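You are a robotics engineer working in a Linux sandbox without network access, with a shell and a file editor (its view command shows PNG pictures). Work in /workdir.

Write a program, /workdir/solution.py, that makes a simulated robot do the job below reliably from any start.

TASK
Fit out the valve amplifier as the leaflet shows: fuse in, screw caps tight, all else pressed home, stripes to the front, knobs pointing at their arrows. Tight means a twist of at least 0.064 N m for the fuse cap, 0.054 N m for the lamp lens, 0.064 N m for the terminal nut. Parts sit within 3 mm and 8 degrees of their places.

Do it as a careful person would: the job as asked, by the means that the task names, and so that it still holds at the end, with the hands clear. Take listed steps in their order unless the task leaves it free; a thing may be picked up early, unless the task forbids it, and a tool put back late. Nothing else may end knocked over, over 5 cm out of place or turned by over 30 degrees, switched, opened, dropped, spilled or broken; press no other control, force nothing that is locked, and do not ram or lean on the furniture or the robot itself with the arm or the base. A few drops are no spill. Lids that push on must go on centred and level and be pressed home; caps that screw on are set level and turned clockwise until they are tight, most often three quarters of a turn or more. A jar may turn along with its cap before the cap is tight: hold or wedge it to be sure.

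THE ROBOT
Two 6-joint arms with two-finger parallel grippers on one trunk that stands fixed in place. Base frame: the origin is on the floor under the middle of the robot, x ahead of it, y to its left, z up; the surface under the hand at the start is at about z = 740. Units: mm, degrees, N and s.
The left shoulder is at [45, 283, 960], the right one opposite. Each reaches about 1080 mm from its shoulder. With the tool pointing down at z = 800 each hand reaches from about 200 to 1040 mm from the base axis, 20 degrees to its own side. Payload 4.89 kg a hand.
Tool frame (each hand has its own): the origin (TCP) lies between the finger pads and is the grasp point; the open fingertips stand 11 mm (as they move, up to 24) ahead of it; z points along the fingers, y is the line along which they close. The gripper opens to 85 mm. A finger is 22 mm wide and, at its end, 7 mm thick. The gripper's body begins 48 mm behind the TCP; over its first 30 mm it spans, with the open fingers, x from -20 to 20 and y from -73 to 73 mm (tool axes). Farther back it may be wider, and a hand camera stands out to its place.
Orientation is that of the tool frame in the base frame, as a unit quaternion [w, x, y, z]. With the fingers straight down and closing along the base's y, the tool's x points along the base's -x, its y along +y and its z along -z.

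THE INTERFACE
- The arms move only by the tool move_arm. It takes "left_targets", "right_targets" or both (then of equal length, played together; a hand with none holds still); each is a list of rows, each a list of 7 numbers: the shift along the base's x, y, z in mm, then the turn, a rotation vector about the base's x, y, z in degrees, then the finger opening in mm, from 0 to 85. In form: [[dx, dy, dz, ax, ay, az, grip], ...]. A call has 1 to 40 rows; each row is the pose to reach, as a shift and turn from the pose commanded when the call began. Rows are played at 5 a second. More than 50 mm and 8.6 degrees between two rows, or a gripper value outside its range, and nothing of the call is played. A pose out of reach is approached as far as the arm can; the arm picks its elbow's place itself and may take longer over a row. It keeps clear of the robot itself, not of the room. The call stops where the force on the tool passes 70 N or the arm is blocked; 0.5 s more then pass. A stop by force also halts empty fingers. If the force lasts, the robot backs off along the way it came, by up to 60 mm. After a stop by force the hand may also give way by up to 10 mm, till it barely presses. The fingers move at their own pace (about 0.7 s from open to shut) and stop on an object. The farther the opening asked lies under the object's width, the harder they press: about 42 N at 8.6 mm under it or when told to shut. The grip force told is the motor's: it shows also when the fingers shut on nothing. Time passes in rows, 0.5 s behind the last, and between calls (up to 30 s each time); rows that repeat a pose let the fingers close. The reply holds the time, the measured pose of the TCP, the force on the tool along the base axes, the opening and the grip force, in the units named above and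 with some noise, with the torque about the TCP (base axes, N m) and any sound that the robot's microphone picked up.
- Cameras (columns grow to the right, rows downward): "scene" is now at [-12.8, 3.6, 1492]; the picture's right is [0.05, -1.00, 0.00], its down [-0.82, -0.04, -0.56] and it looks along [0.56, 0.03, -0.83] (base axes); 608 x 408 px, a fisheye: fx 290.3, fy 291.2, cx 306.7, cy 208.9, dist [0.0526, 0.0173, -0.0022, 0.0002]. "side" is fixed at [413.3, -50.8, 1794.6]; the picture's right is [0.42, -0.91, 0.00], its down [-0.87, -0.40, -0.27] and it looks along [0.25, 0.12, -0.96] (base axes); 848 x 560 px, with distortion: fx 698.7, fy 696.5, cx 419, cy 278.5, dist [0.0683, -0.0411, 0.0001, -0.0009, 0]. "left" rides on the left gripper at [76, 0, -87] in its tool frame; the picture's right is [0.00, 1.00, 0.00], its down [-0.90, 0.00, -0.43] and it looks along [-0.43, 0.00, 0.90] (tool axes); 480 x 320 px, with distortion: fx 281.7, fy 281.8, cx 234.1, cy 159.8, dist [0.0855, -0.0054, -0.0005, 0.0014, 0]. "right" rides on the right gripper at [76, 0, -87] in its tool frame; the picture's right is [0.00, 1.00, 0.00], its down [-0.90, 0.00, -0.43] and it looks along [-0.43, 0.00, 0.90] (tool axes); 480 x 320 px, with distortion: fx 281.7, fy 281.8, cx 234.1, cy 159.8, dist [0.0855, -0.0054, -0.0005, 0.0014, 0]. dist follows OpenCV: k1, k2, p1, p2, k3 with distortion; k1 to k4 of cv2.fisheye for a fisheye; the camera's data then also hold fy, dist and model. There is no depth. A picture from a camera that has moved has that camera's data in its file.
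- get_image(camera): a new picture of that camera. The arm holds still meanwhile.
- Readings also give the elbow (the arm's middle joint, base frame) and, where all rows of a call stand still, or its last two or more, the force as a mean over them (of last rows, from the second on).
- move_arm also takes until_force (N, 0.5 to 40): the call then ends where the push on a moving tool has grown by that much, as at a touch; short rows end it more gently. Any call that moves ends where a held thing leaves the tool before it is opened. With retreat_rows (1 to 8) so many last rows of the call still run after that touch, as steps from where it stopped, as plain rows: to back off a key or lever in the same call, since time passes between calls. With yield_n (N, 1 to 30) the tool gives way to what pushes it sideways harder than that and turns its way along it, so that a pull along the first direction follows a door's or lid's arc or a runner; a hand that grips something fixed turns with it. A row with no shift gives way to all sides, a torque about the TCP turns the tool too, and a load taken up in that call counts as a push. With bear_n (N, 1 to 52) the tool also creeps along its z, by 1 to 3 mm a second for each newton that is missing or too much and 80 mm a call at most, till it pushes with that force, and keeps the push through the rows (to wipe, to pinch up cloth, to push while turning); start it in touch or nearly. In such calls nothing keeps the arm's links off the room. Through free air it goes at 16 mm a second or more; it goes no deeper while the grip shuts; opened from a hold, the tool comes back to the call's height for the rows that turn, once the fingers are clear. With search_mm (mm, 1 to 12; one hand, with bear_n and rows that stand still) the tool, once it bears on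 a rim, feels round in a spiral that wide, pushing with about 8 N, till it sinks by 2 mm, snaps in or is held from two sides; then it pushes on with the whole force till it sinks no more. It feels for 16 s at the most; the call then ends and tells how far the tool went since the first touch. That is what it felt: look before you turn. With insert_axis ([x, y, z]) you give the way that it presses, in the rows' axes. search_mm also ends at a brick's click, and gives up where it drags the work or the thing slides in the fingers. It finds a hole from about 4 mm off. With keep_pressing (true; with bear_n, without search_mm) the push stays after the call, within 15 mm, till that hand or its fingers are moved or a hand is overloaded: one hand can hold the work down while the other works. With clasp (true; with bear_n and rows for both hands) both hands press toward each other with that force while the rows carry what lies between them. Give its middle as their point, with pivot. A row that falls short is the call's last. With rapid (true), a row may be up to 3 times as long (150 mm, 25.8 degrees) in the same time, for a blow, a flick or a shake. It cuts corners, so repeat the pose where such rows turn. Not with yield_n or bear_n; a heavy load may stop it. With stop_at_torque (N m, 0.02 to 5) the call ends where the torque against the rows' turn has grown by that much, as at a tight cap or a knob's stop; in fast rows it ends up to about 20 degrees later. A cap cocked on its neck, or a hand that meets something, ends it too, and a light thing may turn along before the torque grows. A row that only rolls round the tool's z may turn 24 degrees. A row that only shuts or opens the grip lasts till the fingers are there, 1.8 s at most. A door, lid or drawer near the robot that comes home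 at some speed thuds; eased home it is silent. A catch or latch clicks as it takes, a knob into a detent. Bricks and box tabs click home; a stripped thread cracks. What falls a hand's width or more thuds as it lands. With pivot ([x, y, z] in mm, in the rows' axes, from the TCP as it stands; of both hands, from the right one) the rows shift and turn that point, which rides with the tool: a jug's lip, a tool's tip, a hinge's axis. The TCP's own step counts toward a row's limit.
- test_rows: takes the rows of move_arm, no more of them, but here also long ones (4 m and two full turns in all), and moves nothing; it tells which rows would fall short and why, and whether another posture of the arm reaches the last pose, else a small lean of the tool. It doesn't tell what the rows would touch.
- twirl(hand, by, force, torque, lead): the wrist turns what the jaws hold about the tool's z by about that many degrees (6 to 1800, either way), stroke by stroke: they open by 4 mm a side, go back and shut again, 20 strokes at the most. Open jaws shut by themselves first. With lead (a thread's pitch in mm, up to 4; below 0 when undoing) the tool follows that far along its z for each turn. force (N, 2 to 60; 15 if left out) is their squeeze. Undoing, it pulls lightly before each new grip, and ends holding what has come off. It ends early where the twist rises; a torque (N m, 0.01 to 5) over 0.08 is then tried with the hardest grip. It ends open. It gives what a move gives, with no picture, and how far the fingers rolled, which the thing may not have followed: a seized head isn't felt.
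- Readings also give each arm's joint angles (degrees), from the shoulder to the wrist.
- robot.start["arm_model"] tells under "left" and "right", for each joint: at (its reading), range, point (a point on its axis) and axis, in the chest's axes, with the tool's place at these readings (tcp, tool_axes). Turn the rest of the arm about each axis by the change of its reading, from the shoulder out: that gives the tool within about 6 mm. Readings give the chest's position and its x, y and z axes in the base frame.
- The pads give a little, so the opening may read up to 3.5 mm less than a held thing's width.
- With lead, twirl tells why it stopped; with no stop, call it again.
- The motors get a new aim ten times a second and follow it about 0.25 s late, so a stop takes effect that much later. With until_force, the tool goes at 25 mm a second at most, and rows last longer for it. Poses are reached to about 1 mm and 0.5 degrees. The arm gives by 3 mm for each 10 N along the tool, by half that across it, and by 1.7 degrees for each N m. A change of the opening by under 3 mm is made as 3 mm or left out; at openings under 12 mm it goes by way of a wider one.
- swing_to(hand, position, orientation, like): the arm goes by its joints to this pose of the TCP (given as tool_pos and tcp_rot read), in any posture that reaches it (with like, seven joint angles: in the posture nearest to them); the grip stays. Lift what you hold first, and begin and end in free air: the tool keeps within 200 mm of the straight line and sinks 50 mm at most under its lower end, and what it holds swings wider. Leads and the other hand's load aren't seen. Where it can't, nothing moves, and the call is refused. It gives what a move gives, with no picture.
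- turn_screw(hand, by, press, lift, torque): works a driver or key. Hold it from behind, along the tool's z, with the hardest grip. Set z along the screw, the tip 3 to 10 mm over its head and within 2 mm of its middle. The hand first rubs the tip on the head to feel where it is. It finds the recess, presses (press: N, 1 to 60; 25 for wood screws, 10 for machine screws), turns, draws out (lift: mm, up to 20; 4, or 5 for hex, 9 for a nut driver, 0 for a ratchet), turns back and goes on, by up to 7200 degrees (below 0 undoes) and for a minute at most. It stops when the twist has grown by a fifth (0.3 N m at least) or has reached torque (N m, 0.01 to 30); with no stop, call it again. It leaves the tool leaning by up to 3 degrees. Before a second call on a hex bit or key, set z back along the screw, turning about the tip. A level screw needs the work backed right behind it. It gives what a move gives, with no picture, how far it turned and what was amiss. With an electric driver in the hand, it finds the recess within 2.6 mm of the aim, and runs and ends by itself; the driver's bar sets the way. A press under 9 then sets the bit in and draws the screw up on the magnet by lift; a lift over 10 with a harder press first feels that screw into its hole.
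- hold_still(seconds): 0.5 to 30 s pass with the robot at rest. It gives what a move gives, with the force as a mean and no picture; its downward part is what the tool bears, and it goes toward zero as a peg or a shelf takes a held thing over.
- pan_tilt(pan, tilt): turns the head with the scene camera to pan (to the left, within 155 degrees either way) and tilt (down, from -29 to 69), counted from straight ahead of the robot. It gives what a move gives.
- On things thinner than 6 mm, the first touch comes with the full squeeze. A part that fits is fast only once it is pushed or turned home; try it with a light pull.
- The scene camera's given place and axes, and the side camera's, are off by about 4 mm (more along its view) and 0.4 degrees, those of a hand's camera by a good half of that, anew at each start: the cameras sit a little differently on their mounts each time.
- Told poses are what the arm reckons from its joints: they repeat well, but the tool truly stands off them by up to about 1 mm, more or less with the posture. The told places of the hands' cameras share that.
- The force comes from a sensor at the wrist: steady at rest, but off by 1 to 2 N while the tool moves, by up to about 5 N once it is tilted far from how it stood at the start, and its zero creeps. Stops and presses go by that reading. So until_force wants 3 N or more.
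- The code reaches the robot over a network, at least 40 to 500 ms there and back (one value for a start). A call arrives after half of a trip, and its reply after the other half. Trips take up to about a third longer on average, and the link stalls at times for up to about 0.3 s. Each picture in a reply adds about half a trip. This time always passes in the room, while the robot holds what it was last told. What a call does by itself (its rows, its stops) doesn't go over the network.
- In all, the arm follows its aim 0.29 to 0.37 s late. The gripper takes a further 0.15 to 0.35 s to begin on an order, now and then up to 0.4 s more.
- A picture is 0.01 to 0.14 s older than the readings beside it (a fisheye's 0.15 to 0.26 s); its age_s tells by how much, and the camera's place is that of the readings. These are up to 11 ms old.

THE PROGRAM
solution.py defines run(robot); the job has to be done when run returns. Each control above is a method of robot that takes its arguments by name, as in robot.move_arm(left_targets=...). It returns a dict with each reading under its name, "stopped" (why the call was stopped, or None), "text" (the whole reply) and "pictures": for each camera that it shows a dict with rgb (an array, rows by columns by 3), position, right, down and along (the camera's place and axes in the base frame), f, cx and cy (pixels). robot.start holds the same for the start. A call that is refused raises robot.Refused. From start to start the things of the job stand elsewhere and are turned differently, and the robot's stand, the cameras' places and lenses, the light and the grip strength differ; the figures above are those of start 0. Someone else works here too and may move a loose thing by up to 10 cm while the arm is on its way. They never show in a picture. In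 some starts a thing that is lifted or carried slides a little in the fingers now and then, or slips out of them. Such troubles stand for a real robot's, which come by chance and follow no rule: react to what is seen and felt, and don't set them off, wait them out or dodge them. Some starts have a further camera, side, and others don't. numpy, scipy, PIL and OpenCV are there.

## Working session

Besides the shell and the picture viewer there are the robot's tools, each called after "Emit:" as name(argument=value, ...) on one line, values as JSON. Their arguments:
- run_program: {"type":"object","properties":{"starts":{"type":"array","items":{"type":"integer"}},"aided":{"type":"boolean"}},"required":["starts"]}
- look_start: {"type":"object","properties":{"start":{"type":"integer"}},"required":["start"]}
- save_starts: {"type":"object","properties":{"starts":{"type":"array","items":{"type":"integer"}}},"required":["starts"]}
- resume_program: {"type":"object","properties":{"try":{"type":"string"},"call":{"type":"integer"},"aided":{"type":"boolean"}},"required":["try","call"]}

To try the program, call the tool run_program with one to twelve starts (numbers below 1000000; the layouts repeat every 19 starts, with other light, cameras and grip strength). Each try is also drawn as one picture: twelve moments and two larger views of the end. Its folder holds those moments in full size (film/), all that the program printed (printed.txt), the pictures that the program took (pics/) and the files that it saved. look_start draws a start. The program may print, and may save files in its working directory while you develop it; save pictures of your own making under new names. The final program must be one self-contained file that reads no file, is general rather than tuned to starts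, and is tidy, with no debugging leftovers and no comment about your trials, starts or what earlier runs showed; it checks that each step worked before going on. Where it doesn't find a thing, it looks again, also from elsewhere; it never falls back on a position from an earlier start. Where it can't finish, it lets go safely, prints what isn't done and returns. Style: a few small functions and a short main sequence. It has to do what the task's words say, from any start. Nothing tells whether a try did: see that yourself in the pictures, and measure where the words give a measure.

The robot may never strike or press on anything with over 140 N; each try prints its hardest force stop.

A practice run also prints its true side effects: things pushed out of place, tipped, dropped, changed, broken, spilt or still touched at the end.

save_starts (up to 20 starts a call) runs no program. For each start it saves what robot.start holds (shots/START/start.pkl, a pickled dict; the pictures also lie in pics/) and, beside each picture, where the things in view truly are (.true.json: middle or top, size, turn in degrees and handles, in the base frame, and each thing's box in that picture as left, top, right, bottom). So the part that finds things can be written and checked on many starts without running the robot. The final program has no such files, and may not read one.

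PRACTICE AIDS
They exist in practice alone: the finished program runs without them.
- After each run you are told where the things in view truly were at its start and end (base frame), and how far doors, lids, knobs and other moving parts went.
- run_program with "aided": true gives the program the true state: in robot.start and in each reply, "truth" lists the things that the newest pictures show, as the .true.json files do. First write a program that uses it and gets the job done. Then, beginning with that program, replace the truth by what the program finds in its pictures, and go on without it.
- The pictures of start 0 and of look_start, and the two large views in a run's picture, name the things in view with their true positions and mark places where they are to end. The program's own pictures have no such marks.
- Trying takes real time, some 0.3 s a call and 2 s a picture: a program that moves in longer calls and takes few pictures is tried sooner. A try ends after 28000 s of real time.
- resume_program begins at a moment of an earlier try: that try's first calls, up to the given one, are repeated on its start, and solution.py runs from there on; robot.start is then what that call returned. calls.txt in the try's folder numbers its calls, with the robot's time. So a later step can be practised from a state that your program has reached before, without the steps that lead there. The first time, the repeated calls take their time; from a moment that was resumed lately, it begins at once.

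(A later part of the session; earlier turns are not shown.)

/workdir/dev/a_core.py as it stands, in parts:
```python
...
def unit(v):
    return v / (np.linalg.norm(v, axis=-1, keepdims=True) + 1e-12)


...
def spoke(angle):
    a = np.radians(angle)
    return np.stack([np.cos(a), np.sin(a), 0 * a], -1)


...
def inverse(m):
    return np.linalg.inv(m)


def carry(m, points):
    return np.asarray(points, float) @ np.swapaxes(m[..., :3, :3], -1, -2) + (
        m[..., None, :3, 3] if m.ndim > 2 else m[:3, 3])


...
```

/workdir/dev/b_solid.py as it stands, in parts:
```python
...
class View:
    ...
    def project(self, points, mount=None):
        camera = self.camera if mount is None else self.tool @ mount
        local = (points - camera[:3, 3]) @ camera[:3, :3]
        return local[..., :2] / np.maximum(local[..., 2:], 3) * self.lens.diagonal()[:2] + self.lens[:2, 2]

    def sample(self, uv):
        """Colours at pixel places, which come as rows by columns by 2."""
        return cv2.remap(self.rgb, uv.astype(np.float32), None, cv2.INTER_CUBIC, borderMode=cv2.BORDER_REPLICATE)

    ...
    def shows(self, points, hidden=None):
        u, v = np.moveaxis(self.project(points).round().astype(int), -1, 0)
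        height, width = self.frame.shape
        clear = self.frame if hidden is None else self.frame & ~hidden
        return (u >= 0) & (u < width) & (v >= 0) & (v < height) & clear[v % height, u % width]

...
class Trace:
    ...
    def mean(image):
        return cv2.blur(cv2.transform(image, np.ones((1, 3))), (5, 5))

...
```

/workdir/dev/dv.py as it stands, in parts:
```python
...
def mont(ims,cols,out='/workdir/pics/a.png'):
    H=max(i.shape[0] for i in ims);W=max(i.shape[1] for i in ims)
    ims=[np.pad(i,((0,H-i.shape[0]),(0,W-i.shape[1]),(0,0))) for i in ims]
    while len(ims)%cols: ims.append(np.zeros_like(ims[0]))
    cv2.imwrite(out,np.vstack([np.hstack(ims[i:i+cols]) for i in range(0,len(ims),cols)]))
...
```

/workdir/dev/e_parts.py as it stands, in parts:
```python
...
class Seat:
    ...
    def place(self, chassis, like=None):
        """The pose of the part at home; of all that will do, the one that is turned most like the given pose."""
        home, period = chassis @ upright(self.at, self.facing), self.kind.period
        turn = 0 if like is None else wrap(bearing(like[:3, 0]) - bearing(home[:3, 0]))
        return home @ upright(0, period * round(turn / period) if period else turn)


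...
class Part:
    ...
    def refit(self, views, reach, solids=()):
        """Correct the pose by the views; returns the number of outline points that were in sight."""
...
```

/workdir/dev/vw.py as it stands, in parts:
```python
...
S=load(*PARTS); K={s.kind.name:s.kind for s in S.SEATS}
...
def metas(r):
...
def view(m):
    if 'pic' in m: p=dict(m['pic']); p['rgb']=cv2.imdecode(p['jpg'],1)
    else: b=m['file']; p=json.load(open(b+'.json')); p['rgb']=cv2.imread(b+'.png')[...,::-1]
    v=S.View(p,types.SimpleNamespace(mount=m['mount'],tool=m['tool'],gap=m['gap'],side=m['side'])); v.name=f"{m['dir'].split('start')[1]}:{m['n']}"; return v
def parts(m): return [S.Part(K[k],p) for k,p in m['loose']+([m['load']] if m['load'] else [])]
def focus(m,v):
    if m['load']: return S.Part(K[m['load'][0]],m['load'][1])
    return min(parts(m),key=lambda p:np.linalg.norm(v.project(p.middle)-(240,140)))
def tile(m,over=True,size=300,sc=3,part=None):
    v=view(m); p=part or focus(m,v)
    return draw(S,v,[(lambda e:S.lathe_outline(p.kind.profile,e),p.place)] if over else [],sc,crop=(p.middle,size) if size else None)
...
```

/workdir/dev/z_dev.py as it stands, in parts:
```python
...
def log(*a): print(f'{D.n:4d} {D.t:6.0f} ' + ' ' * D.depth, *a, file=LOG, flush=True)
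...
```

```bash
cd /workdir/runs; cat > ../dev/ctx.sh <<'EOF'
#!/bin/bash
# ctx.sh run start [before]
f=/workdir/runs/$(printf %03d $1)_start$2/log.txt
grep -v "merit\|end_shade" $f | cut -c1-${4:-230} | grep -B${3:-14} -A1 "TROUBLE"
EOF
chmod +x ../dev/ctx.sh; ../dev/ctx.sh 25 38 17; tail -qn1 025_*/log.txt
```

```text
 429   1221   find_mark 
 434   1228    refit -> capacitor [665.3 335.2 781.5] S21 q0.61 | err [  0.3   2.2 -10.5] dyaw 91 tilt 180 n89
 434   1228    mark_in -> 0.02 -156.0
 440   1244    refit -> capacitor [665.2 334.2 781.5] S21 q0.56 | err [  0.2   1.2 -10.5] dyaw 91 tilt 180 n87
 440   1244    mark_in -> 0.00 -180.0
 443   1253    refit -> capacitor [665.3 333.8 781.5] S21 q0.66 | err [  0.3   0.8 -10.5] dyaw 91 tilt 180 n89
 443   1253    mark_in -> 0.66 89.6
 443   1253   pick_up left [665.3 333.8 808.7 335.2   0. ] w27 o41 c7.6 to [686.6 -10.4 790. ]
 446   1258    refit -> capacitor [665.2 334.1 781.5] S110 q0.73 | err [  0.2   1.1 -10.5] dyaw -180 tilt 180 n78
 446   1258    mark_in -> 0.50 -0.7
 450   1267   install 
 454   1273    refit_chassis -> [-0.3 -0.3  0.1] 0.1 q0.89 n130 err [-0.3  0.4] HELD capacitor [686.3 -10.2 838.5] S164 q0.60 | err [  0.3   0.8 -11.5] dyaw 180 tilt 180 gap 26.2
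 454   1273    mark_in -> 0.27 1.3
 456   1279    sink -> -0.3 F9 [685.8 -11.5 838.5  29.   -0.2] [0.8, -0.4, 1.6]
 457   1282    sink -> -0.3 F18 [685.6 -11.7 838.5  29.   -0.3] [0.3, -0.4, 1.6]
 459   1284    press 
 463   1293     sink -> 10.2 F25 [688.  -11.9 878.3  30.    0.1] [-0.5, -0.7, 3.7]
 464   1294  TROUBLE the capacitor is not home ['run', 'fill', 'install']
 464   1294  last reply: t: 1293.6 left_tool_pos: [686.6, -11.1, 889.0] left_tcp_rot: [-0.002, -0.259, 0.966, 0.004] left_contact_force: [0.4, -0.2, -0.4] left_moment: [0.01, 0.08, -0.02] left_finger_gap: 0.0 left_grip_force: 26.2
 464   1294  let_go 
 465   1296  survey 
 522   1381  survey -> chassis [644.4  51.8] -106.2 rack [699.9 300.9] 0.2 cloud 49997 can 607,-192L 0.41*0.50; can 923,-146L 0.41*0.43; capacitor 687,-11 0.76*0.61
 522   1381  fill =========== 9 capacitor real 900 cpu 49
 522   1381   find_mark 
 525   1393    refit -> capacitor [685.9 -11.2 811.5] S0 q0.55 | err [ -0.1   0.8 -10.5] dyaw 16 tilt 180 n88
 525   1393    mark_in -> 0.62 163.7
 525   1393   pick_up right [685.9 -11.2 838.7 298.7   0. ] w27 o41 c9.8 to [686.7 -10.4 790. ]
 530   1402    refit -> capacitor [685.8 -10.8 811.5] S164 q0.56 | err [ -0.2   1.2 -10.5] dyaw 180 tilt 180 n78
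 530   1402    mark_in -> 0.30 -0.3
 534   1411   install 
 537   1413    refit_chassis -> [-0.7 -0.2 -0.1] -0.0 q0.80 n150 err [-0.3  0.6] HELD capacitor [687.   -9.6 837.9] S164 q0.61 | err [  0.    1.4 -11.1] dyaw 180 tilt 179 gap 26.2
 537   1413    mark_in -> 0.24 -1.4
 539   1419    sink -> 0.5 F9 [686.5 -11.  838.5 -61.    0. ] [-1.5, -0.5, 0.5]
 540   1422    sink -> 0.4 F18 [686.5 -11.  838.4 -61.    0. ] [-1.4, -0.5, 1.6]
 542   1424    press 
 544   1428     STOP stopped in row 1 (right hand): the held thing left the tool; the commanded pose is now the measured one
 544   1428  TROUBLE the right arm was stopped in row 1 (right hand): the held thing left the tool; the commanded pose is now the measured one ['run', 'fill', 'install', 'press', 'travel', 'glide']
 544   1428  last reply: t: 1427.5 left_tool_pos: [280.7, 640.5, 1079.5] left_tcp_rot: [0.0, -0.174, 0.985, 0.005] left_contact_force: [0.0, -0.6, 0.2] left_moment: [0.08, -0.01, -0.01] left_finger_gap: 85.0 left_grip_force: 0.0 l
--
 721   1761   find_bottom 
 727   1773    refit -> screening can [808.7 -68.3 755.1] L-34 q0.41 | err [-0.3  0.7  0.1] yaw -124 tilt 90 n162
 727   1773   find_bottom -> screening can [808.7 -68.3 755.1] L146 q0.43 | err [-0.3  0.7  0.1] yaw -124 tilt 90
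 727   1773   pick_up right [806.6 -67.  768.6 146.3 -35. ] w30 o44 c27.0 to [ 614.9 -200.   740. ]
 732   1783    refit -> screening can [808.4 -68.1 755.1] L146 q0.36 | err [-0.6  0.9  0.1] yaw -124 tilt 90 n72
 736   1791   set_down [ 602.3 -195.7  771.8  -18.7   55. ]
 742   1804    sink -> 7.3 F4 [ 601.6 -195.3  773.1  -18.5   55.3] [-1.8, -2.2, 0.4]
 744   1808   pick_up right [ 614.3 -199.6  793.4   56.3    0. ] w30 o44 c6.2 to [633.3  25.  790. ]
 749   1818    refit -> screening can [ 614.6 -199.9  769. ] S-19 q0.37 | err [-0.4  0.1 -0. ] dyaw 102 tilt 180 n62
 753   1826   install 
 758   1833    refit_chassis -> [-0.4  0.1  0.1] 0.0 q0.82 n177 err [-0.1  1. ] HELD screening can [633.5  24.6 885.2] S59 q0.43 | err [0.5 0.6 0.2] dyaw 102 tilt 180 gap 30.4
 760   1837    sink -> 49.7 F5 [633.3  25.1 892.9 133.7  -0.3] [-1.7, 0.0, 1.8]
 763   1841    is_caught -> False 0.4 [-1.8  0.1  0.4] [-1.7 -0.6  0.3]
 764   1859    search r [633.4, 22.4, 892.9] [-0.6, 0.3, 7.9]  [[0.3, -2.5, 0.1]]
 767   1864    sink -> 50.0 F5 [633.8  24.9 893.2 133.8  -0.3] [-1.7, -0.2, 1.3]
 770   1869    is_caught -> False 0.1 [-1.9 -0.6  0.4] [-2.2 -0.5  0.4]
 771   1886    search r [634.4, 31.8, 892.9] [-6.2, -3.6, 9.5]  [[0.5, 5.9, 0.0]]
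 772   1887  TROUBLE the screening can does not go in ['run', 'fill', 'install', 'lower_into']
 772   1887  last reply: t: 1887.3 left_tool_pos: [280.3, 640.2, 1079.5] left_tcp_rot: [0.001, -0.172, 0.985, -0.002] left_contact_force: [0.4, -0.3, 0.3] left_moment: [0.04, 0.08, 0.0] left_finger_gap: 0.0 left_grip_force: 28.9 l
 772   1887  END real 1298 cpu 73
 820   2018  END real 1282 cpu 108
 709   1583  END real 1012 cpu 70
 942   2111  END real 1372 cpu 89
 749   1969  END real 1293 cpu 78
 692   1675  END real 1048 cpu 62
 417    793  END real 548 cpu 68
 824   1946  END real 1355 cpu 71
```

```bash
cd /workdir/runs; for s in 38 39 40 41 46 52 53 56; do echo "== $s"; grep -B2 "find_bottom ->" 025_start$s/log.txt | awk '/end_shade/{printf "%s ", $NF} /find_bottom ->/{$2="";$3="";$4=""; print $0}' | cut -c1-150; done
```

```text
== 38
-0.394 -0.758 351    capacitor [505. 273.4 753.4] L-145 q0.65 | err [-1. 0.4 -0.6] yaw 125 tilt 90
-0.606 -0.654 408    capacitor [800.5 82.6 753.4] L-54 q0.60 | err [-6.5 9.6 -0.6] yaw 50 tilt 90
-1.320 -0.527 659    screening can [ 606.8 -193.1 755. ] L134 q0.49 | err [ 0.8 -0.1 0. ] yaw -46 tilt 90
None -1.483 707    screening can [ 921.7 -146.2 755. ] L-33 q0.43 | err [-1.3 1.8 0. ] yaw 147 tilt 90
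-0.720 -0.860 727    screening can [808.7 -68.3 755.1] L146 q0.43 | err [-0.3 0.7 0.1] yaw -124 tilt 90
== 39
-0.637 None 163    fuse cap [ 687.4 -149.8 749.1] L179 q0.44 | err [0.4 0.2 0.1] yaw -180 tilt 90
-1.654 -0.818 197    fuse cap [ 615.5 -188. 749.1] L30 q0.44 | err [-0.5 -0. 0.1] yaw -64 tilt 88
-0.054 -1.249 398    capacitor [497.8 191.4 753.4] L-144 q0.48 | err [-0.2 -0.6 -0.6] yaw 126 tilt 90
-0.876 -0.343 454    capacitor [818.8 306. 753.4] L103 q0.42 | err [-0.2 -1. -0.6] yaw 13 tilt 90
-0.858 -0.329 524    capacitor [818.9 306. 753.4] L103 q0.43 | err [-0.1 -1. -0.6] yaw 13 tilt 90
None -1.369 634    screening can [ 431.4 -350.3 755. ] L-132 q0.51 | err [0.4 0.7 0. ] yaw 48 tilt 90
-2.010 -0.300 656    screening can [ 582.5 -213.8 755. ] L-117 q0.51 | err [-0.5 0.2 0. ] yaw 153 tilt 90
-2.020 -0.675 704    screening can [ 479.9 -144.3 755. ] L18 q0.32 | err [-0.1 -0.3 0. ] yaw -162 tilt 90
== 40
-0.770 -1.254 358    capacitor [516.9 37.4 753.4] L-21 q0.64 | err [-0.1 0.4 -0.6] yaw -111 tilt 90
None -1.426 415    capacitor [924.3 172.9 753.4] L-98 q0.60 | err [ 0.3 0.9 -0.6] yaw 172 tilt 90
-1.203 -0.461 434    capacitor [489.3 -34.4 753.4] L23 q0.60 | err [ 0.3 0.6 -0.6] yaw -55 tilt 90
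-1.845 -0.618 539    screening can [ 528.9 -292.6 755. ] L49 q0.51 | err [-0.1 0.4 0. ] yaw -131 tilt 90
None -0.344 587    screening can [ 810. -187.8 755. ] L52 q0.46 | err [-0. 0.2 0. ] yaw -127 tilt 90
None -0.312 650    screening can [ 809.9 -188. 755. ] L53 q0.45 | err [-0.1 0. 0. ] yaw -127 tilt 90
None -0.329 709    screening can [ 810. -188. 755.] L53 q0.48 | err [-0. -0. 0.] yaw -127 tilt 90
== 41
-0.693 -2.650 171    fuse cap [ 608.6 -112.5 749.1] L-124 q0.46 | err [0.6 0.5 0.1] yaw -124 tilt 90
-0.250 -1.090 380    capacitor [494.8 216.1 753.4] L-87 q0.51 | err [ 0.8 0.1 -0.6] yaw -177 tilt 90
-1.029 None 523    capacitor [702. 121.8 803.4] L98 q0.44 | err [-0. -0.2 0.4] yaw 8 tilt 90
-0.907 -0.544 582    capacitor [827.3 355.8 753.4] L49 q0.43 | err [ 0.3 -0.2 -0.6] yaw -41 tilt 90
-1.137 -0.542 653    capacitor [827.8 355.7 753.4] L49 q0.46 | err [ 0.8 -0.3 -0.6] yaw -41 tilt 90
-1.289 -0.387 755    screening can [ 415.8 -156.7 755. ] L113 q0.46 | err [0.8 0.3 0. ] yaw -67 tilt 90
-0.745 -1.746 801    screening can [ 517.2 -255.2 755. ] L-27 q0.53 | err [-0.8 0.8 0. ] yaw 153 tilt 90
== 46
None -1.034 347    capacitor [549.9 165.2 753.4] L-10 q0.64 | err [ 0.9 0.2 -0.6] yaw -100 tilt 90
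-0.815 -0.724 361    capacitor [547.5 153.9 753.4] L-11 q0.64 | err [ 0.5 -0.1 0.4] yaw -101 tilt 90
-1.454 -0.655 383    capacitor [ 659.6 -194.3 753.4] L-86 q0.64 | err [ 0.6 -0.3 0.4] yaw -176 tilt 90
-0.120 -1.169 444    capacitor [624.1 170.2 753.4] L180 q0.53 | err [0.1 0.2 0.4] yaw -90 tilt 90
None -0.538 467    capacitor [ 664.6 -195.7 753.4] L-135 q0.53 | err [0.6 0.3 0.4] yaw -45 tilt 90
-0.704 -2.162 562    screening can [ 533. -250.5 755. ] L-162 q0.49 | err [3. 1.5 0. ] yaw 18 tilt 90
-1.762 -0.603 613    screening can [ 790.1 -244.5 755. ] L64 q0.48 | err [2.1 1.5 0. ] yaw -117 tilt 90
-1.118 -0.624 633    screening can [ 663.1 -198.5 754.9] L-55 q0.48 | err [ 0.1 -0.5 -0.1] yaw 34 tilt 90
== 52
-1.149 -0.571 366    capacitor [479.2 97.3 753.4] L111 q0.63 | err [ 0.2 -0.7 -0.6] yaw 22 tilt 90
-1.064 -0.478 424    capacitor [491. 232.9 753.4] L114 q0.57 | err [ 0. -0.1 -0.6] yaw 24 tilt 90
-1.506 -0.649 523    screening can [ 523.7 -133.3 755. ] L57 q0.53 | err [ 0.7 -0.3 0. ] yaw -123 tilt 90
-1.575 -0.503 570    screening can [ 617.2 -324.3 755. ] L44 q0.51 | err [-0.8 -0.3 0. ] yaw -136 tilt 90
== 53
-0.461 -2.504 166    fuse cap [ 510.5 -317.3 749.1] L-160 q0.36 | err [0.5 0.7 0.1] yaw -160 tilt 90
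-0.983 -1.317 187    fuse cap [ 492.5 -303.4 749.1] L-84 q0.36 | err [0.5 2.6 0.1] yaw -170 tilt 88
== 56
-0.737 -0.238 404    capacitor [562. 217.7 753.4] L6 q0.35 | err [ 1. -0.3 -0.6] yaw 99 tilt 90
-0.853 -0.936 495    capacitor [572.5 221.9 753.4] L-174 q0.31 | err [10.5 0.9 -0.6] yaw 96 tilt 90
-0.366 -1.557 598    screening can [ 654.3 -173.2 755. ] L-112 q0.50 | err [ 0.3 -0.2 0. ] yaw 68 tilt 90
-1.244 -0.586 650    screening can [ 784.9 -130.5 755. ] L74 q0.57 | err [-0.1 -0.5 0. ] yaw -107 tilt 90
```

```bash
cd /workdir/dev; ./ctx.sh 25 53 16 200 | head -75
```

```text
 187    315    refit -> fuse cap [ 492.5 -303.4  749.1] L96 q0.25 | err [0.5 2.6 0.1] yaw -170 tilt 88 n150
 187    315   find_bottom -> fuse cap [ 492.5 -303.4  749.1] L-84 q0.36 | err [0.5 2.6 0.1] yaw -170 tilt 88
 187    315   pick_up right [ 494.7 -324.5  767.3  -84.2  -45. ] w18 o32 c13.2 to [ 495. -305.  740.]
 195    335    refit -> fuse cap [ 492.6 -305.8  749.1] L-84 q0.47 | err [0.6 0.2 0.1] yaw -170 tilt 88 n82
 199    343   set_down [ 487.5 -321.7  773.7   65.8   45. ]
 204    354    sink -> 7.0 F4 [ 488.4 -321.8  774.7   66.1   45. ] [0.0, 1.7, -0.3]
 206    357   pick_up right [ 495.7 -305.1  774.1   65.9    0. ] w18 o32 c8.3 to [487.5 -91.1 801.7]
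 209    362    refit -> fuse cap [ 495.5 -305.3  752.7] S66 q0.54 | err [-0.5 -0.3 -0.3] dyaw 70 tilt 180 n66
 214    370   install 
 218    375    refit_chassis -> [0. 0. 0.] 0.0 q0.85 n24 err [-0.2  0. ] HELD fuse cap [488.2 -91.1 852.3] S88 q0.36 | err [ 0.2 -0.1  0.3] dyaw 69 tilt 179 gap 17.7
 220    380    sink -> 22.2 F5 [487.1 -91.3 858.4  88.1   0.1] [-0.4, 0.2, 2.3]
 223    384    is_caught -> False 0.3 [-0.4  0.5  0. ] [-0.7 -0.1 -0.1]
 224    402    search r [490.1, -91.3, 858.2] [-1.8, 0.3, 7.1]  [[2.2, 0.7, 0.2]]
 227    407    sink -> 22.1 F5 [487.5 -90.9 858.3  88.2   0. ] [0.0, 0.4, 2.5]
 230    411    is_caught -> False 0.3 [-0.5  1.1  0.6] [-0.8  0.9  0.4]
 231    429    search r [482.0, -89.9, 858.2] [3.3, -3.9, 9.3]  [[-6.2, 0.9, 0.1]]
 232    430  TROUBLE the fuse cap does not go in ['run', 'fill', 'install', 'lower_into']
 232    430  last reply: t: 430.0 left_tool_pos: [279.6, 640.3, 1080.5] left_tcp_rot: [-0.003, -0.175, 0.985, 0.001] left_contact_force: [0.0, 0.1, 0.4] left_moment: [-0.02, 0.03, 0.02] left_finger_ga
 232    430  let_go 
 233    431   set_down [ 495.3 -305.7  774.5   65.9   -0. ]
 236    437    sink -> 6.1 F4 [ 495.5 -305.9  774.6   66.1   -0.3] [-0.1, 0.3, 0.8]
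 238    440  survey 
 298    527  survey -> chassis [617.6 -34.1] -2.2 rack [599.4 200. ] -0.1 cloud 58406 black nut 477,-193 0.66*0.63; red nut 408,-7 0.85*0.48; lamp lens 621,-316 0.77*0.49; knob 746,-251 0.56*0.63; kno
 298    527  fill =========== 1 fuse cap real 378 cpu 55
 298    527   pick_up right [ 495.7 -305.3  774.1    0.     0. ] w18 o32 c8.3 to [487.4 -91.2 802. ]
 302    546    refit -> fuse cap [ 495.7 -305.1  752.8] S0 q0.53 | err [ 0.7 -0.1 -0.2] dyaw 2 tilt 180 n66
 306    553   install 
 310    558    refit_chassis -> [-0.5  0.2 -0. ] 0.1 q0.75 n42 err [-0.8  0.1] HELD fuse cap [487.7 -91.6 853.1] S13 q0.60 | err [ 0.7  0.4 -0.9] dyaw 2 tilt 179 gap 18.9
 312    562    sink -> 21.6 F5 [487.6 -90.2 856.9  13.2  -0.3] [-0.6, 0.5, 1.4]
 315    567    is_caught -> False 0.6 [-0.3 -0.1 -0.3] [-0.9  0.4  0.8]
 316    584    search r [489.6, -90.2, 856.8] [-2.1, 0.6, 7.7]  [[2.0, 0.6, 0.0]]
 320    591    sink -> 21.7 F5 [487.5 -91.3 857.   12.9  -0.2] [-0.5, 0.7, 1.9]
 323    595    is_caught -> False 0.6 [-0.5  0.  -0.2] [0.  0.7 0.2]
 324    613    search r [481.9, -90.3, 856.8] [3.0, -4.3, 7.6]  [[-6.2, 1.1, 0.2]]
 325    614  TROUBLE the fuse cap does not go in ['run', 'fill', 'install', 'lower_into']
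 325    614  last reply: t: 614.0 left_tool_pos: [279.8, 638.3, 1080.3] left_tcp_rot: [0.0, -0.173, 0.985, 0.0] left_contact_force: [0.5, -0.2, 0.3] left_moment: [0.04, 0.09, 0.05] left_finger_gap: 85
 325    614  let_go 
 326    615   set_down [ 496.4 -305.1  773.3    0.    -0. ]
 329    621    sink -> 6.0 F4 [ 496.4 -304.9  773.3   -0.2    0.1] [0.0, 0.5, 1.7]
 331    624  survey 
 389    706  survey -> chassis [617.7 -34. ] -2.2 rack [599.4 200.2] -0.0 cloud 58406 red nut 407,-7 0.85*0.50; black nut 477,-193 0.67*0.61; lamp lens 621,-315 0.78*0.46; knob 746,-250 0.57*0.61; kno
 389    706  fill =========== 1 fuse cap real 492 cpu 67
 389    706   pick_up right [ 495.7 -304.9  774.1  270.     0. ] w18 o32 c8.3 to [487.4 -91.1 802. ]
 394    725    refit -> fuse cap [ 495.7 -304.8  752.8] S0 q0.46 | err [-0.3  0.2 -0.2] dyaw 3 tilt 180 n66
 398    732   install 
 403    738    refit_chassis -> [ 0.4  0.8 -1. ] 0.2 q0.85 n78 err [0.1 0.8] HELD fuse cap [487.3 -90.8 852.5] S13 q0.59 | err [ 0.3  0.2 -0.5] dyaw 3 tilt 179 gap 18.9
 405    742    sink -> 23.2 F5 [488.9 -90.2 858.6 -77.1  -0.3] [-0.9, 0.7, 2.1]
 408    747    is_caught -> False 0.7 [-1.   0.6  0.4] [-0.4  0.9 -0.3]
 409    764    search r [489.4, -92.2, 858.0] [-0.6, 2.1, 8.6]  [[0.7, -1.9, 0.0]]
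 412    770    sink -> 22.8 F5 [488.2 -89.8 858.2 -76.9  -0.1] [-0.8, 0.9, 2.0]
 415    774    is_caught -> False 0.4 [-0.6  0.8  0.4] [-0.2  0.9  0.1]
 416    792    search r [488.0, -84.2, 857.8] [-4.9, -2.6, 8.9]  [[0.5, 6.3, 0.0]]
 417    793  TROUBLE the fuse cap does not go in ['run', 'fill', 'install', 'lower_into']
 417    793  last reply: t: 792.9 left_tool_pos: [279.8, 640.1, 1079.2] left_tcp_rot: [-0.001, -0.172, 0.985, 0.001] left_contact_force: [0.0, 0.3, -0.1] left_moment: [-0.03, 0.03, 0.01] left_finger_g
```

```bash
cd /workdir/dev; cat > t27.py <<'EOF'
from vw import *
def pairs(r):
    M=metas(r); ms=[m for m in M.values() if m['tag']=='find_bottom']
    return list(zip(ms[::2],ms[1::2]))
if __name__=='__main__':
    ims=[]
    for a in sys.argv[1:]:
        r,n=a.rsplit(':',1)
        for p in pairs(r):
            if p[1]['n']==int(n): ims+=[tile(m,0,330,2.4) for m in p]
    mont(ims,4)
EOF
rm -f ../pics/a.png; python t27.py 25:38:408 25:38:727 25:53:187 25:56:495 25:46:361 25:53:166
```

```text
(no output)
```

View /workdir/pics/a.png

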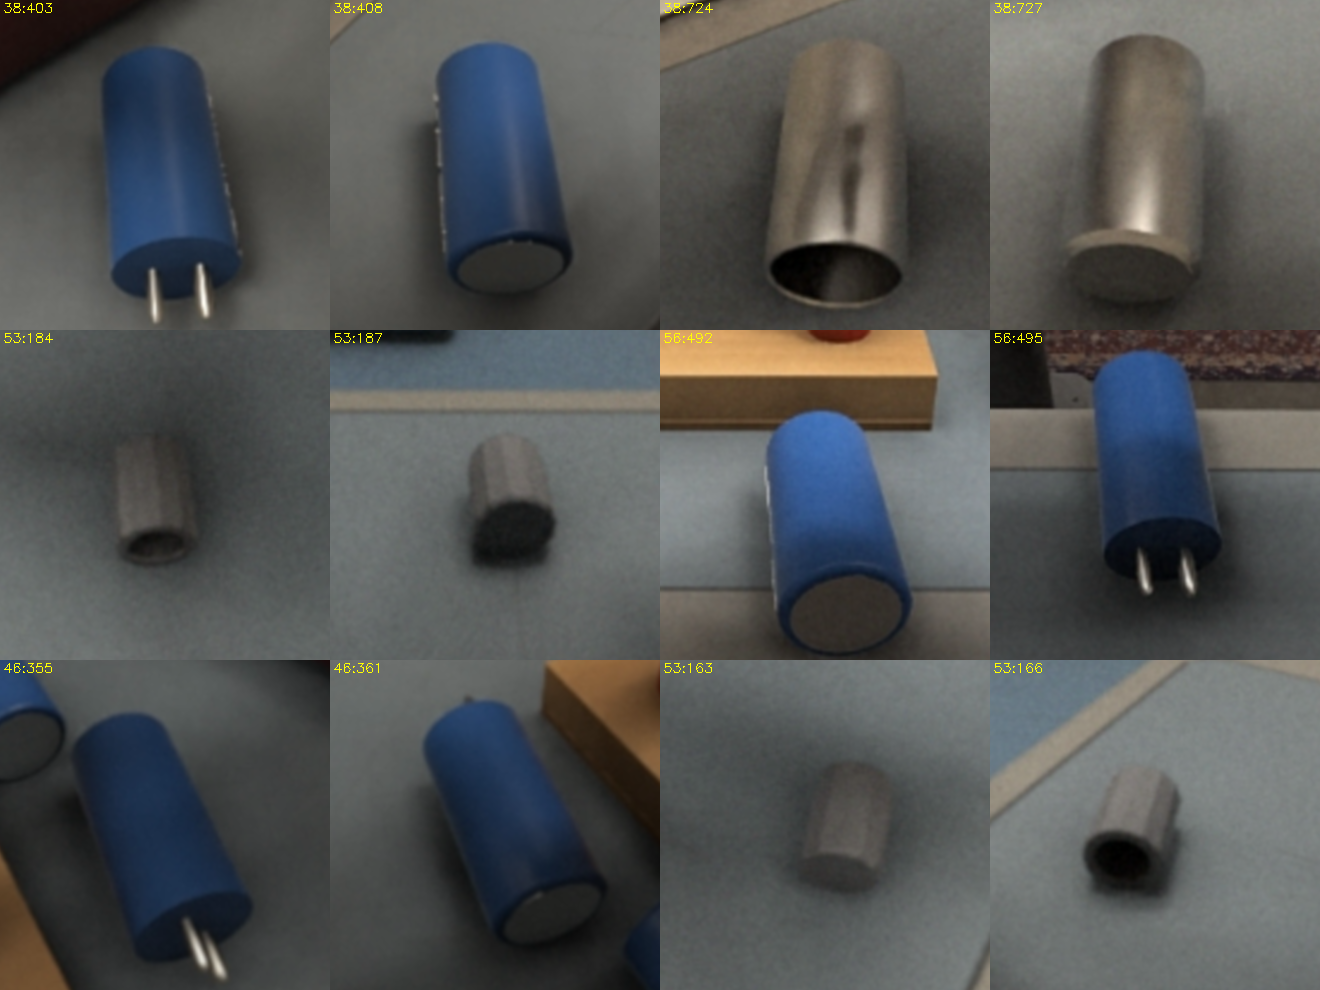

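```bash
cd /workdir/dev; cat > t28.py <<'EOF'
from t27 import *
def pattern(p,v,top):
    face=S.carry(p.place,[r*p.kind.radius*S.spoke(a)+S.UP*p.kind.height*top for r in (0.15,0.35,0.55,0.75) for a in range(0,360,20)])
    cs=S.unit(v.eye-face[0])@p.place[:3,2]*(1 if top else -1)
    if cs<0.15 or v.shows(face).mean()<.9: return None
    c=np.log(v.sample(v.project(face)[None])[0].clip(0)+8); return cs,np.std(c),np.abs(c-np.median(c)).mean()
out={}
for r in sorted(glob.glob('/workdir/runs/02[1235]_*')):
    try: P=pairs(r)
    except Exception as e: continue
    for pr in P:
        vs=[view(m) for m in pr]; p=focus(pr[1],vs[1])
        if not p.lies: continue
        p.refit(vs,6)
        if p.quality<.2: continue
        f=[max([x for x in (pattern(p,v,t) for v in vs) if x],default=None) for t in (0,1)]
        f=sorted([x for x in f if x],key=lambda x:x[1])
        out.setdefault(p.kind.name,[]).append((r[-11:].replace('_start',':')+':%d'%pr[1]['n'],f))
for k,l in out.items():
    print(k)
    two=[(n,f) for n,f in l if len(f)==2]
    print(' low ',np.sort([f[0][1] for n,f in two])[-12:]); print(' high',np.sort([f[1][1] for n,f in two])[:12]); print(' one ',[(n,np.round(f[0],2).tolist()) for n,f in l if len(f)==1])
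    print(' close',[(n,np.round(f,2).tolist()) for n,f in two if f[1][1]<1.8*f[0][1]])
EOF
python t28.py
```

```text
Traceback (most recent call last):
  File "/workdir/dev/t28.py", line 12, in <module>
    vs=[view(m) for m in pr]; p=focus(pr[1],vs[1])
        ~~~~^^^
  File "/workdir/dev/vw.py", line 19, in view
    else: b=m['file']; p=json.load(open(b+'.json')); p['rgb']=cv2.imread(b+'.png')[...,::-1]
            ~^^^^^^^^
KeyError: 'file'
```

```bash
cd /workdir/dev; sed -i "s/    for pr in P:/    for pr in P:\n        if not all('pic' in m or 'file' in m for m in pr): continue/" t28.py; python t28.py
```

```text
capacitor
 low  [0.1  0.11 0.12 0.12 0.13 0.13 0.16 0.18 0.23 0.24 0.28 0.29]
 high [0.33 0.35 0.37 0.37 0.37 0.39 0.39 0.4  0.4  0.41 0.41 0.42]
 one  []
 close [('022:33:166', [[0.67, 0.24, 0.1], [0.68, 0.41, 0.33]]), ('025:56:495', [[0.68, 0.29, 0.21], [0.46, 0.46, 0.29]])]
screening can
 low  [0.07 0.08 0.08 0.08 0.08 0.09 0.09 0.09 0.1  0.1  0.19 0.2 ]
 high [0.21 0.27 0.27 0.28 0.29 0.29 0.3  0.31 0.31 0.32 0.33 0.33]
 one  []
 close [('025:41:801', [[0.43, 0.19, 0.13], [0.67, 0.33, 0.2]])]
fuse cap
 low  [0.06 0.07 0.08 0.09 0.1 ]
 high [0.39 0.4  0.44 0.44 0.47]
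 one  []
 close []
```

```bash
cd /workdir/dev; cat > t29.py <<'EOF'
from vw import *
def pattern(p,v,top):
    face=S.carry(p.place,[r*p.kind.radius*S.spoke(a)+S.UP*p.kind.height*top for r in (0.15,0.35,0.5,0.7) for a in range(0,360,20)])
    cs=S.unit(v.eye-face[0])@p.place[:3,2]*(1 if top else -1)
    if cs<0.15 or v.shows(face).mean()<.7: return None
    c=np.log(v.sample(v.project(face)[None])[0][v.shows(face)].clip(0)+8); return np.std(c)
out={}; ims={}
for r in sorted(glob.glob('/workdir/runs/02[35]_*')):
    for m in metas(r).values():
        if m['tag']!='pick_up': continue
        v=view(m); p=min(parts(m),key=lambda p:np.linalg.norm(S.carry(S.inverse(m['tool']),p.middle)[:2]))
        if p.lies or p.kind.tint is None: continue
        p.refit([v],6)
        t=min(m['truth'],key=lambda t:np.linalg.norm(t['centre']-p.middle)); inv=t['tilt']>150 and np.linalg.norm(t['centre']-p.middle)<15
        out.setdefault((p.kind.name,inv),[]).append(pattern(p,v,1)); ims.setdefault((p.kind.name,inv),[]).append(tile(m,0,160,2,p))
for k,l in out.items(): print(k,np.sort([x for x in l if x]),sum(x is None for x in l))
mont([i for l in ims.values() for i in (l*4)[:4]],8)
EOF
rm -f ../pics/a.png; python t29.py
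```

```text
('capacitor', False) [0.07 0.07 0.08 0.08 0.08 0.08 0.09 0.09 0.09 0.1  0.11 0.11 0.11 0.13 0.13 0.15 0.15 0.18 0.18 0.19 0.21] 0
('screening can', False) [0.04 0.06 0.07 0.07 0.09 0.09 0.1  0.1  0.1  0.11 0.11 0.12 0.13 0.13 0.14 0.16] 0
('fuse cap', False) [0.05 0.06 0.08 0.08 0.09 0.1  0.11] 0
('lamp lens', False) [0.64 0.67 0.68 0.74 0.74 0.74 0.82] 0
('black nut', False) [0.05 0.08 0.08 0.11 0.14 0.21 0.21 0.22] 0
('red nut', False) [0.27 0.29 0.55 0.6  0.62 0.62 0.62] 0
('knob', False) [0.18 0.19 0.21 0.21 0.24 0.24 0.25 0.29 0.3  0.38 0.4  0.4  0.4  0.4  0.41 0.41 0.41 0.43 0.45 0.46 0.48] 0
('capacitor', np.True_) [0.34 0.37] 0
('screening can', np.True_) [0.17] 0
('fuse cap', np.True_) [0.27 0.44 0.44] 0
```

View /workdir/pics/a.png

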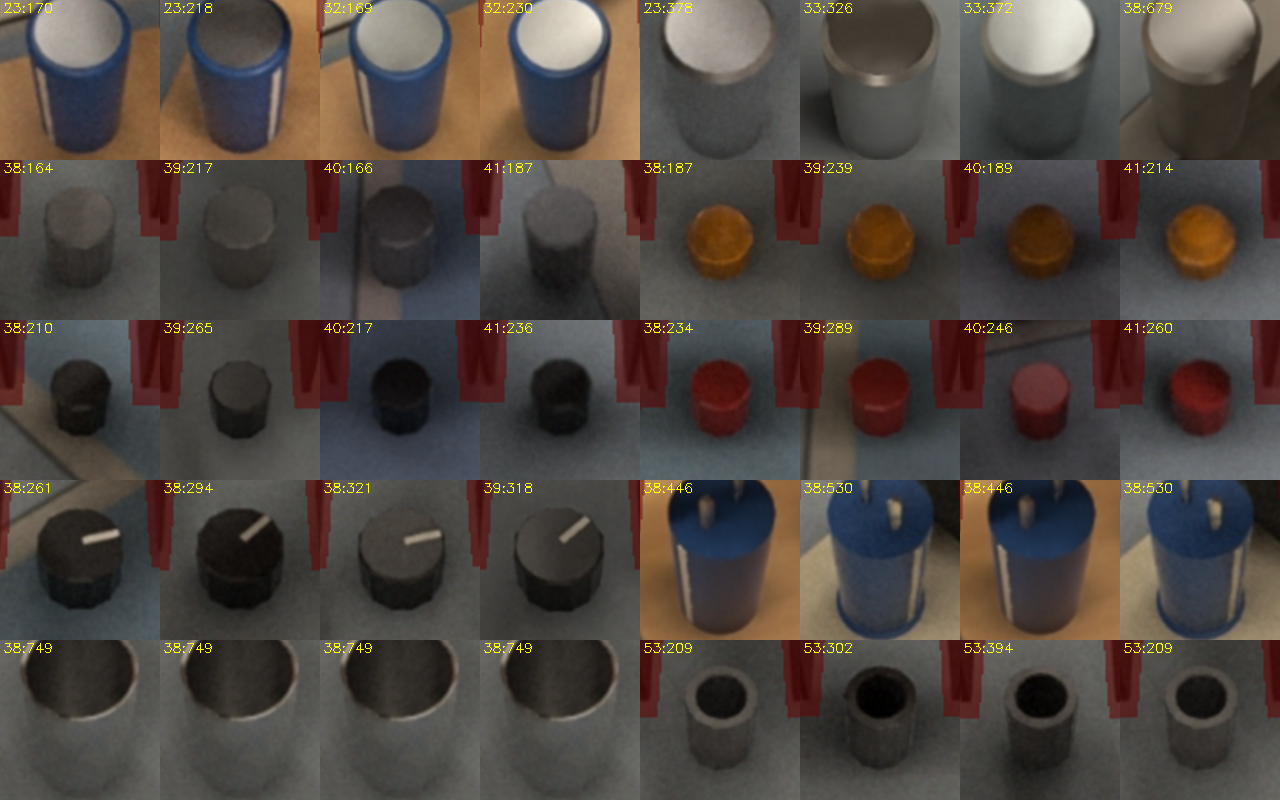

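```bash
cd /workdir/dev; ./ctx.sh 25 39 5 420; echo; ./ctx.sh 25 41 16 300
```

```text
 444   1262   find_bottom 
 454   1280    refit -> capacitor [818.8 306.  753.4] L103 q0.38 | err [-0.2 -1.  -0.6] yaw 13 tilt 90 n178
 454   1280   find_bottom -> capacitor [818.8 306.  753.4] L103 q0.42 | err [-0.2 -1.  -0.6] yaw 13 tilt 90
 454   1280   pick_up left [814.  327.7 765.1 102.5 -55. ] w27 o41 c11.4 to [565.2 333.5 760. ]
 457   1289    STOP stopped in row 16 (left hand): the arm was blocked; the commanded pose is now the measured one
 457   1289  TROUBLE the left arm was stopped in row 16 (left hand): the arm was blocked; the commanded pose is now the measured one ['run', 'fill', 'pick_up', 'travel', 'glide']
 457   1289  last reply: t: 1289.4 left_tool_pos: [808.7, 347.4, 940.6] left_tcp_rot: [-0.211, -0.227, 0.95, -0.05] left_contact_force: [-0.8, -0.2, 0.3] left_moment: [0.03, -0.1, 0.0] left_finger_gap: 40.8 left_grip_force: 0.1 left_joint angles: [-7.4, 54.6, 0.0, 36.4, 67.2, 81.9, 17.9] left_elbow: [404.0, 458.0, 1206.0] r

 424   1131    refit_chassis -> [ 0.  -0.5 -0.4] 0.0 q0.78 n67 err [ 0.3 -0. ] HELD capacitor [699.7 143.4 838.5] S-180 q0.51 | err [-0.3  3.4 14.5] dyaw -6 tilt 5 gap 26.4
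 424   1131    mark_in -> 0.00 -180.0
 426   1134    sink -> 25.0 F9 [699.4 144.9 863.  -74.4   4. ] [0.7, -1.1, 0.5]
 429   1138    is_caught -> False 0.1 [ 0.8 -0.7  0.2] [ 1.  -0.9 -0.2]
 430   1155    search l [702.2, 143.8, 859.1] [-0.3, 2.4, 7.3]  [[2.7, -1.1, -3.8]]
 433   1159    sink -> 21.6 F9 [698.7 144.5 859.6 -74.8   4. ] [1.1, -0.6, 1.9]
 436   1163    is_caught -> False 0.2 [ 1.1 -0.4 -0.4] [ 1.3 -0.5 -0.4]
 437   1176    search l [702.2, 142.0, 849.0] [0.7, -0.5, 1.2]  it sank and bears again, or is held from two sides [[3.6, -2.7, -10.2]]
 440   1180    is_caught -> False -0.2 [ 0.6 -0.1 -0.5] [ 0.5 -0.6 -0.6]
 443   1185    sink -> 11.3 F9 [698.4 144.8 849.3 -68.    4.3] [0.9, -0.1, 0.8]
 446   1189    is_caught -> False 0.8 [ 0.3 -0.6 -0.3] [ 1.  -0.3  0. ]
 447   1206    search l [696.9, 144.3, 838.4] [0.0, 0.1, 6.9]  [[-0.8, -0.4, -10.6]]
 451   1214    sink -> -0.4 F9 [698.2 144.7 837.6 -81.9   4.8] [1.3, -0.5, 0.0]
 452   1217    sink -> -8.4 F18 [698.6 144.7 829.6 -81.9   4.7] [1.8, 1.7, 8.3]
 454   1220    press 
 457   1227     sink -> -17.2 F25 [698.2 143.6 850.5 -75.2  -0. ] [0.6, -0.8, 0.9]
 458   1229  TROUBLE the capacitor is not home ['run', 'fill', 'install']
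 458   1229  last reply: t: 1228.8 left_tool_pos: [697.8, 143.7, 890.3] left_tcp_rot: [0.003, 0.61, 0.792, -0.001] left_contact_force: [1.0, -0.4, 0.2] left_moment: [0.07, 0.17, 0.03] left_finger_gap: 0.0 left_grip_force: 23.9 left_joint angles: [12.2, 33.4, 0.0, 84.4, 118.0, 89.8, -63.0] left_elbow
--
 554   1387    refit -> capacitor [531.3 374.6 781.5] S0 q0.50 | err [0.3 0.6 0.5] dyaw 0 tilt 0 n78
 554   1387    mark_in -> 0.21 -1.4
 558   1394   install 
 563   1403    refit_chassis -> [-0.2 -0.   0.1] 0.2 q0.78 n129 err [0.  0.3] HELD capacitor [698.  143.  838.2] S180 q0.44 | err [ 0.  -0.   0.2] dyaw -0 tilt 1 gap 26.4
 563   1403    mark_in -> 0.12 -1.7
 565   1407    sink -> 5.2 F9 [698.2 142.7 844.3 -44.9   0.3] [0.9, 0.9, -0.3]
 566   1410    heard snap
 566   1410    sink -> -0.2 F18 [698.5 142.8 838.9 -44.9   0.4] [1.7, -0.6, -7.0]
 568   1413    press 
 571   1421     sink -> -0.4 F25 [698.4 143.9 867.6 -44.9   0.1] [0.9, 0.4, 2.0]
 572   1422  fill =========== 9 capacitor real 900 cpu 55
 572   1422   find_bottom 
 582   1437    refit -> capacitor [827.3 355.8 753.4] L49 q0.42 | err [ 0.3 -0.2 -0.6] yaw -41 tilt 90 n178
 582   1437   find_bottom -> capacitor [827.3 355.8 753.4] L49 q0.43 | err [ 0.3 -0.2 -0.6] yaw -41 tilt 90
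 582   1437   pick_up left [837.7 367.8 768.2  49.1 -35. ] w27 o41 c12.4 to [530.8 374.9 760. ]
 585   1447    STOP stopped in row 19 (left hand): the arm was blocked; the commanded pose is now the measured one
 585   1447  TROUBLE the left arm was stopped in row 19 (left hand): the arm was blocked; the commanded pose is now the measured one ['run', 'fill', 'pick_up', 'travel', 'glide']
 585   1447  last reply: t: 1447.1 left_tool_pos: [825.8, 381.1, 943.4] left_tcp_rot: [-0.142, 0.001, 0.99, 0.0] left_contact_force: [1.7, 0.3, 0.6] left_moment: [-0.07, 0.22, 0.01] left_finger_gap: 40.5 left_grip_force: 0.0 left_joint angles: [-6.6, 52.2, 0.0, 40.2, 76.3, 91.9, -6.4] left_elbow: [3
```

```bash
cd /workdir/dev; ./ctx.sh 25 56 27 190 | grep -v "last reply"
```

```text
 367   1044   find_mark 
 372   1051    refit -> capacitor [785.  283.9 781.5] S0 q0.67 | err [ 0.  -0.1  0.5] dyaw -180 tilt 0 n89
 372   1051    mark_in -> 0.77 180.0
 372   1051   pick_up left [785.  283.9 808.7 315.    0. ] w27 o41 c8.7 to [689.  104.  789.9]
 379   1068    refit -> capacitor [785.3 284.1 781.5] S180 q0.48 | err [0.3 0.1 0.5] dyaw -0 tilt 0 n78
 379   1068    mark_in -> 0.34 -0.7
 383   1076   install 
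 387   1082    refit_chassis -> [-0.2  0.3 -0.1] -0.0 q0.85 n120 err [0.4 0.5] HELD capacitor [689.2 104.4 838.7] S-82 q0.55 | err [ 0.2  0.4 -0.3] dyaw 0 tilt 0 gap 26.4
 387   1082    mark_in -> 0.49 0.3
 389   1086    sink -> 5.3 F9 [688.5 104.2 843.4  52.8   0.2] [-0.1, -0.2, -0.2]
 390   1089    heard snap
 390   1089    sink -> 0.1 F18 [688.2 103.9 838.2  52.8   0.2] [0.6, -0.5, -8.1]
 392   1092    press 
 395   1099     sink -> 0.3 F25 [689.4 103.7 868.1  60.2   0.1] [-1.5, 0.2, 1.6]
 396   1100  fill =========== 9 capacitor real 725 cpu 34
 396   1100   find_bottom 
 404   1113    refit -> capacitor [562.  217.7 753.4] L6 q0.30 | err [ 1.  -0.3 -0.6] yaw 99 tilt 90 n176
 404   1113   find_bottom -> capacitor [562.  217.7 753.4] L6 q0.35 | err [ 1.  -0.3 -0.6] yaw 99 tilt 90
 404   1113   pick_up left [580.9 219.7 768.6   6.  -25. ] w27 o41 c12.8 to [715.4 284.2 760. ]
 408   1122    refit -> capacitor [559.5 217.9 753.4] L6 q0.34 | err [-1.5 -0.1 -0.6] yaw 99 tilt 90 n70
 412   1130   set_down [701.4 290.4 800.2 -24.   65. ]
 417   1139    sink -> 9.3 F5 [701.1 291.  809.5 -24.1  65.4] [0.2, 1.5, -0.1]
 420   1143    is_caught -> False -0.1 [ 0.   1.8 -1.1] [ 0.1  1.7 -2. ]
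 421   1160    search l [703.2, 290.6, 809.3] [-0.1, 4.1, 5.7]  [[2.7, -0.1, 0.1]]
 424   1165    sink -> 9.2 F5 [701.5 290.5 809.4 -24.3  65.5] [1.0, 2.3, -0.1]
 427   1169    is_caught -> False -0.5 [ 0.5  2.2 -1.3] [ 0.6  1.6 -1.4]
 428   1186    search l [695.1, 292.0, 809.4] [-0.1, -1.7, 7.6]  [[-6.1, 0.6, -0.1]]
 429   1188  TROUBLE the capacitor does not go in ['run', 'fill', 'set_down', 'lower_into']
--
 670   1626    refit -> screening can [ 704.9 -154.2  769. ] S-31 q0.50 | err [-0.1 -0.2 -0. ] dyaw 91 tilt 0 n62
 674   1633   install 
 678   1639    refit_chassis -> [-0.1 -0.1  0. ] 0.1 q0.87 n140 err [0.3 0.2] HELD screening can [773.9  55.1 884.8] S68 q0.57 | err [-0.1  0.1 -0.2] dyaw 91 tilt 1 gap 30.0
 680   1648    sink -> 1.1 F5 [773.5  54.2 844.5  82.7   0.1] [-0.9, -0.1, 1.1]
 681   1652    heard snap
 681   1652    sink -> -0.3 F18 [773.2  54.6 843.1  82.7  -0.2] [-2.7, 0.2, -1.2]
 684   1655    press 
 687   1663     sink -> -0.4 F25 [773.5  54.7 871.5  89.8   0.4] [-0.5, -0.2, 3.6]
 688   1664  fill =========== 14 rectifier real 1083 cpu 65
 688   1664   pick_up left [785.2 216.1 828.1 -45.    0. ] w33 o47 c7.6 to [736.4 110.8 790. ]
 696   1681    refit -> rectifier [784.6 216.2 796. ] S-180 q0.38 | err [-0.4  0.2  0. ] dyaw 0 tilt 0 n138
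 696   1681    mark_in -> 0.01 -70.0
 700   1689   install 
 704   1695    refit_chassis -> [ 0.3  0.1 -0.1] 0.0 q0.80 n66 err [0.7 0.4] HELD rectifier [736.1 110.5 855.9] S-82 q0.00 | err [ 0.1  0.5 -0.1] dyaw -0 tilt 0 gap 30.8
 704   1695    mark_in -> 0.35 0.7
 706   1699    sink -> 11.8 F9 [736.4 110.5 869.9  53.   -0.2] [-3.0, 0.4, 0.7]
 709   1703    is_caught -> False 0.7 [ 0.  -0.2 -0.2] [-0.4  0.4  0.8]
 710   1721    search l [735.9, 110.8, 862.9] [0.4, 2.1, 7.2]  [[-0.3, 0.5, -5.7]]
 713   1726    sink -> 11.9 F9 [736.1 109.7 870.   53.1  -0.4] [-2.9, -0.1, 1.0]
 716   1730    is_caught -> False 0.3 [ 0.1 -0.4 -0.2] [ 0.1  0.1 -0.7]
 717   1747    search l [738.0, 113.1, 862.7] [3.7, 0.0, 3.7]  [[1.8, 3.5, -6.1]]
 720   1753    sink -> 13.0 F9 [736.6 110.6 871.1  60.1  -0.1] [0.0, 0.7, 1.3]
 723   1757    is_caught -> False 0.3 [ 0.3  0.1 -0.5] [0.  0.2 0.1]
 724   1774    search l [736.1, 110.3, 869.3] [-0.1, 3.1, 5.3]  [[-0.6, -0.5, -1.8]]
 727   1780    sink -> 11.7 F9 [736.3 110.3 869.8  46.2  -0. ] [-0.6, 0.6, 0.6]
 730   1784    is_caught -> False -0.1 [0.9 0.3 0. ] [ 0.6 -0.1  0.1]
 731   1801    search l [739.5, 110.7, 868.3] [-6.6, 3.7, 7.0]  [[2.2, 0.6, -2.2]]
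 732   1802  TROUBLE the rectifier does not go in ['run', 'fill', 'install', 'lower_into']
 732   1802  let_go 
 733   1803   set_down [784.5 216.3 828.2 -45.   -0. ]
 738   1814    sink -> -1.6 F5 [784.1 216.6 826.6 -45.3  -0.3] [0.2, 0.2, 1.6]
 740   1817  survey 
 800   1894  survey -> chassis [744.5  53.4] 8.0 rack [750.2 250. ] 0.0 cloud 45365 
 800   1894  fill =========== 14 rectifier real 1322 cpu 70
 800   1894   pick_up left [784.1 216.5 828.1 404.7   0. ] w33 o47 c10.1 to [736.5 110.5 790. ]
 806   1912    refit -> rectifier [784.5 218.3 796. ] S180 q0.32 | err [ 1.5  1.3 -0. ] dyaw -0 tilt 0 n140
 806   1912    mark_in -> 0.12 4.0
 810   1919   install 
 814   1925    refit_chassis -> [-0.1  0.1 -0.4] 0.1 q0.79 n72 err [0.4 0.5] HELD rectifier [736.9 111.2 855.8] S-82 q0.00 | err [-1.1  1.2 -0.2] dyaw -0 tilt 1 gap 30.8
 814   1925    mark_in -> 0.61 1.7
 816   1929    sink -> 7.7 F9 [735.7 110.9 865.6 143.1   0.5] [0.2, -0.7, -5.0]
 817   1933    sink -> 4.8 F18 [736.2 110.8 862.7 142.9   0.5] [-0.5, -0.2, 1.0]
 819   1936    press 
 823   1945     sink -> 5.0 F25 [737.1 110.8 904.5  90.   -0.4] [-0.1, 0.3, 2.1]
 824   1946  TROUBLE the rectifier is not home ['run', 'fill', 'install']
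```

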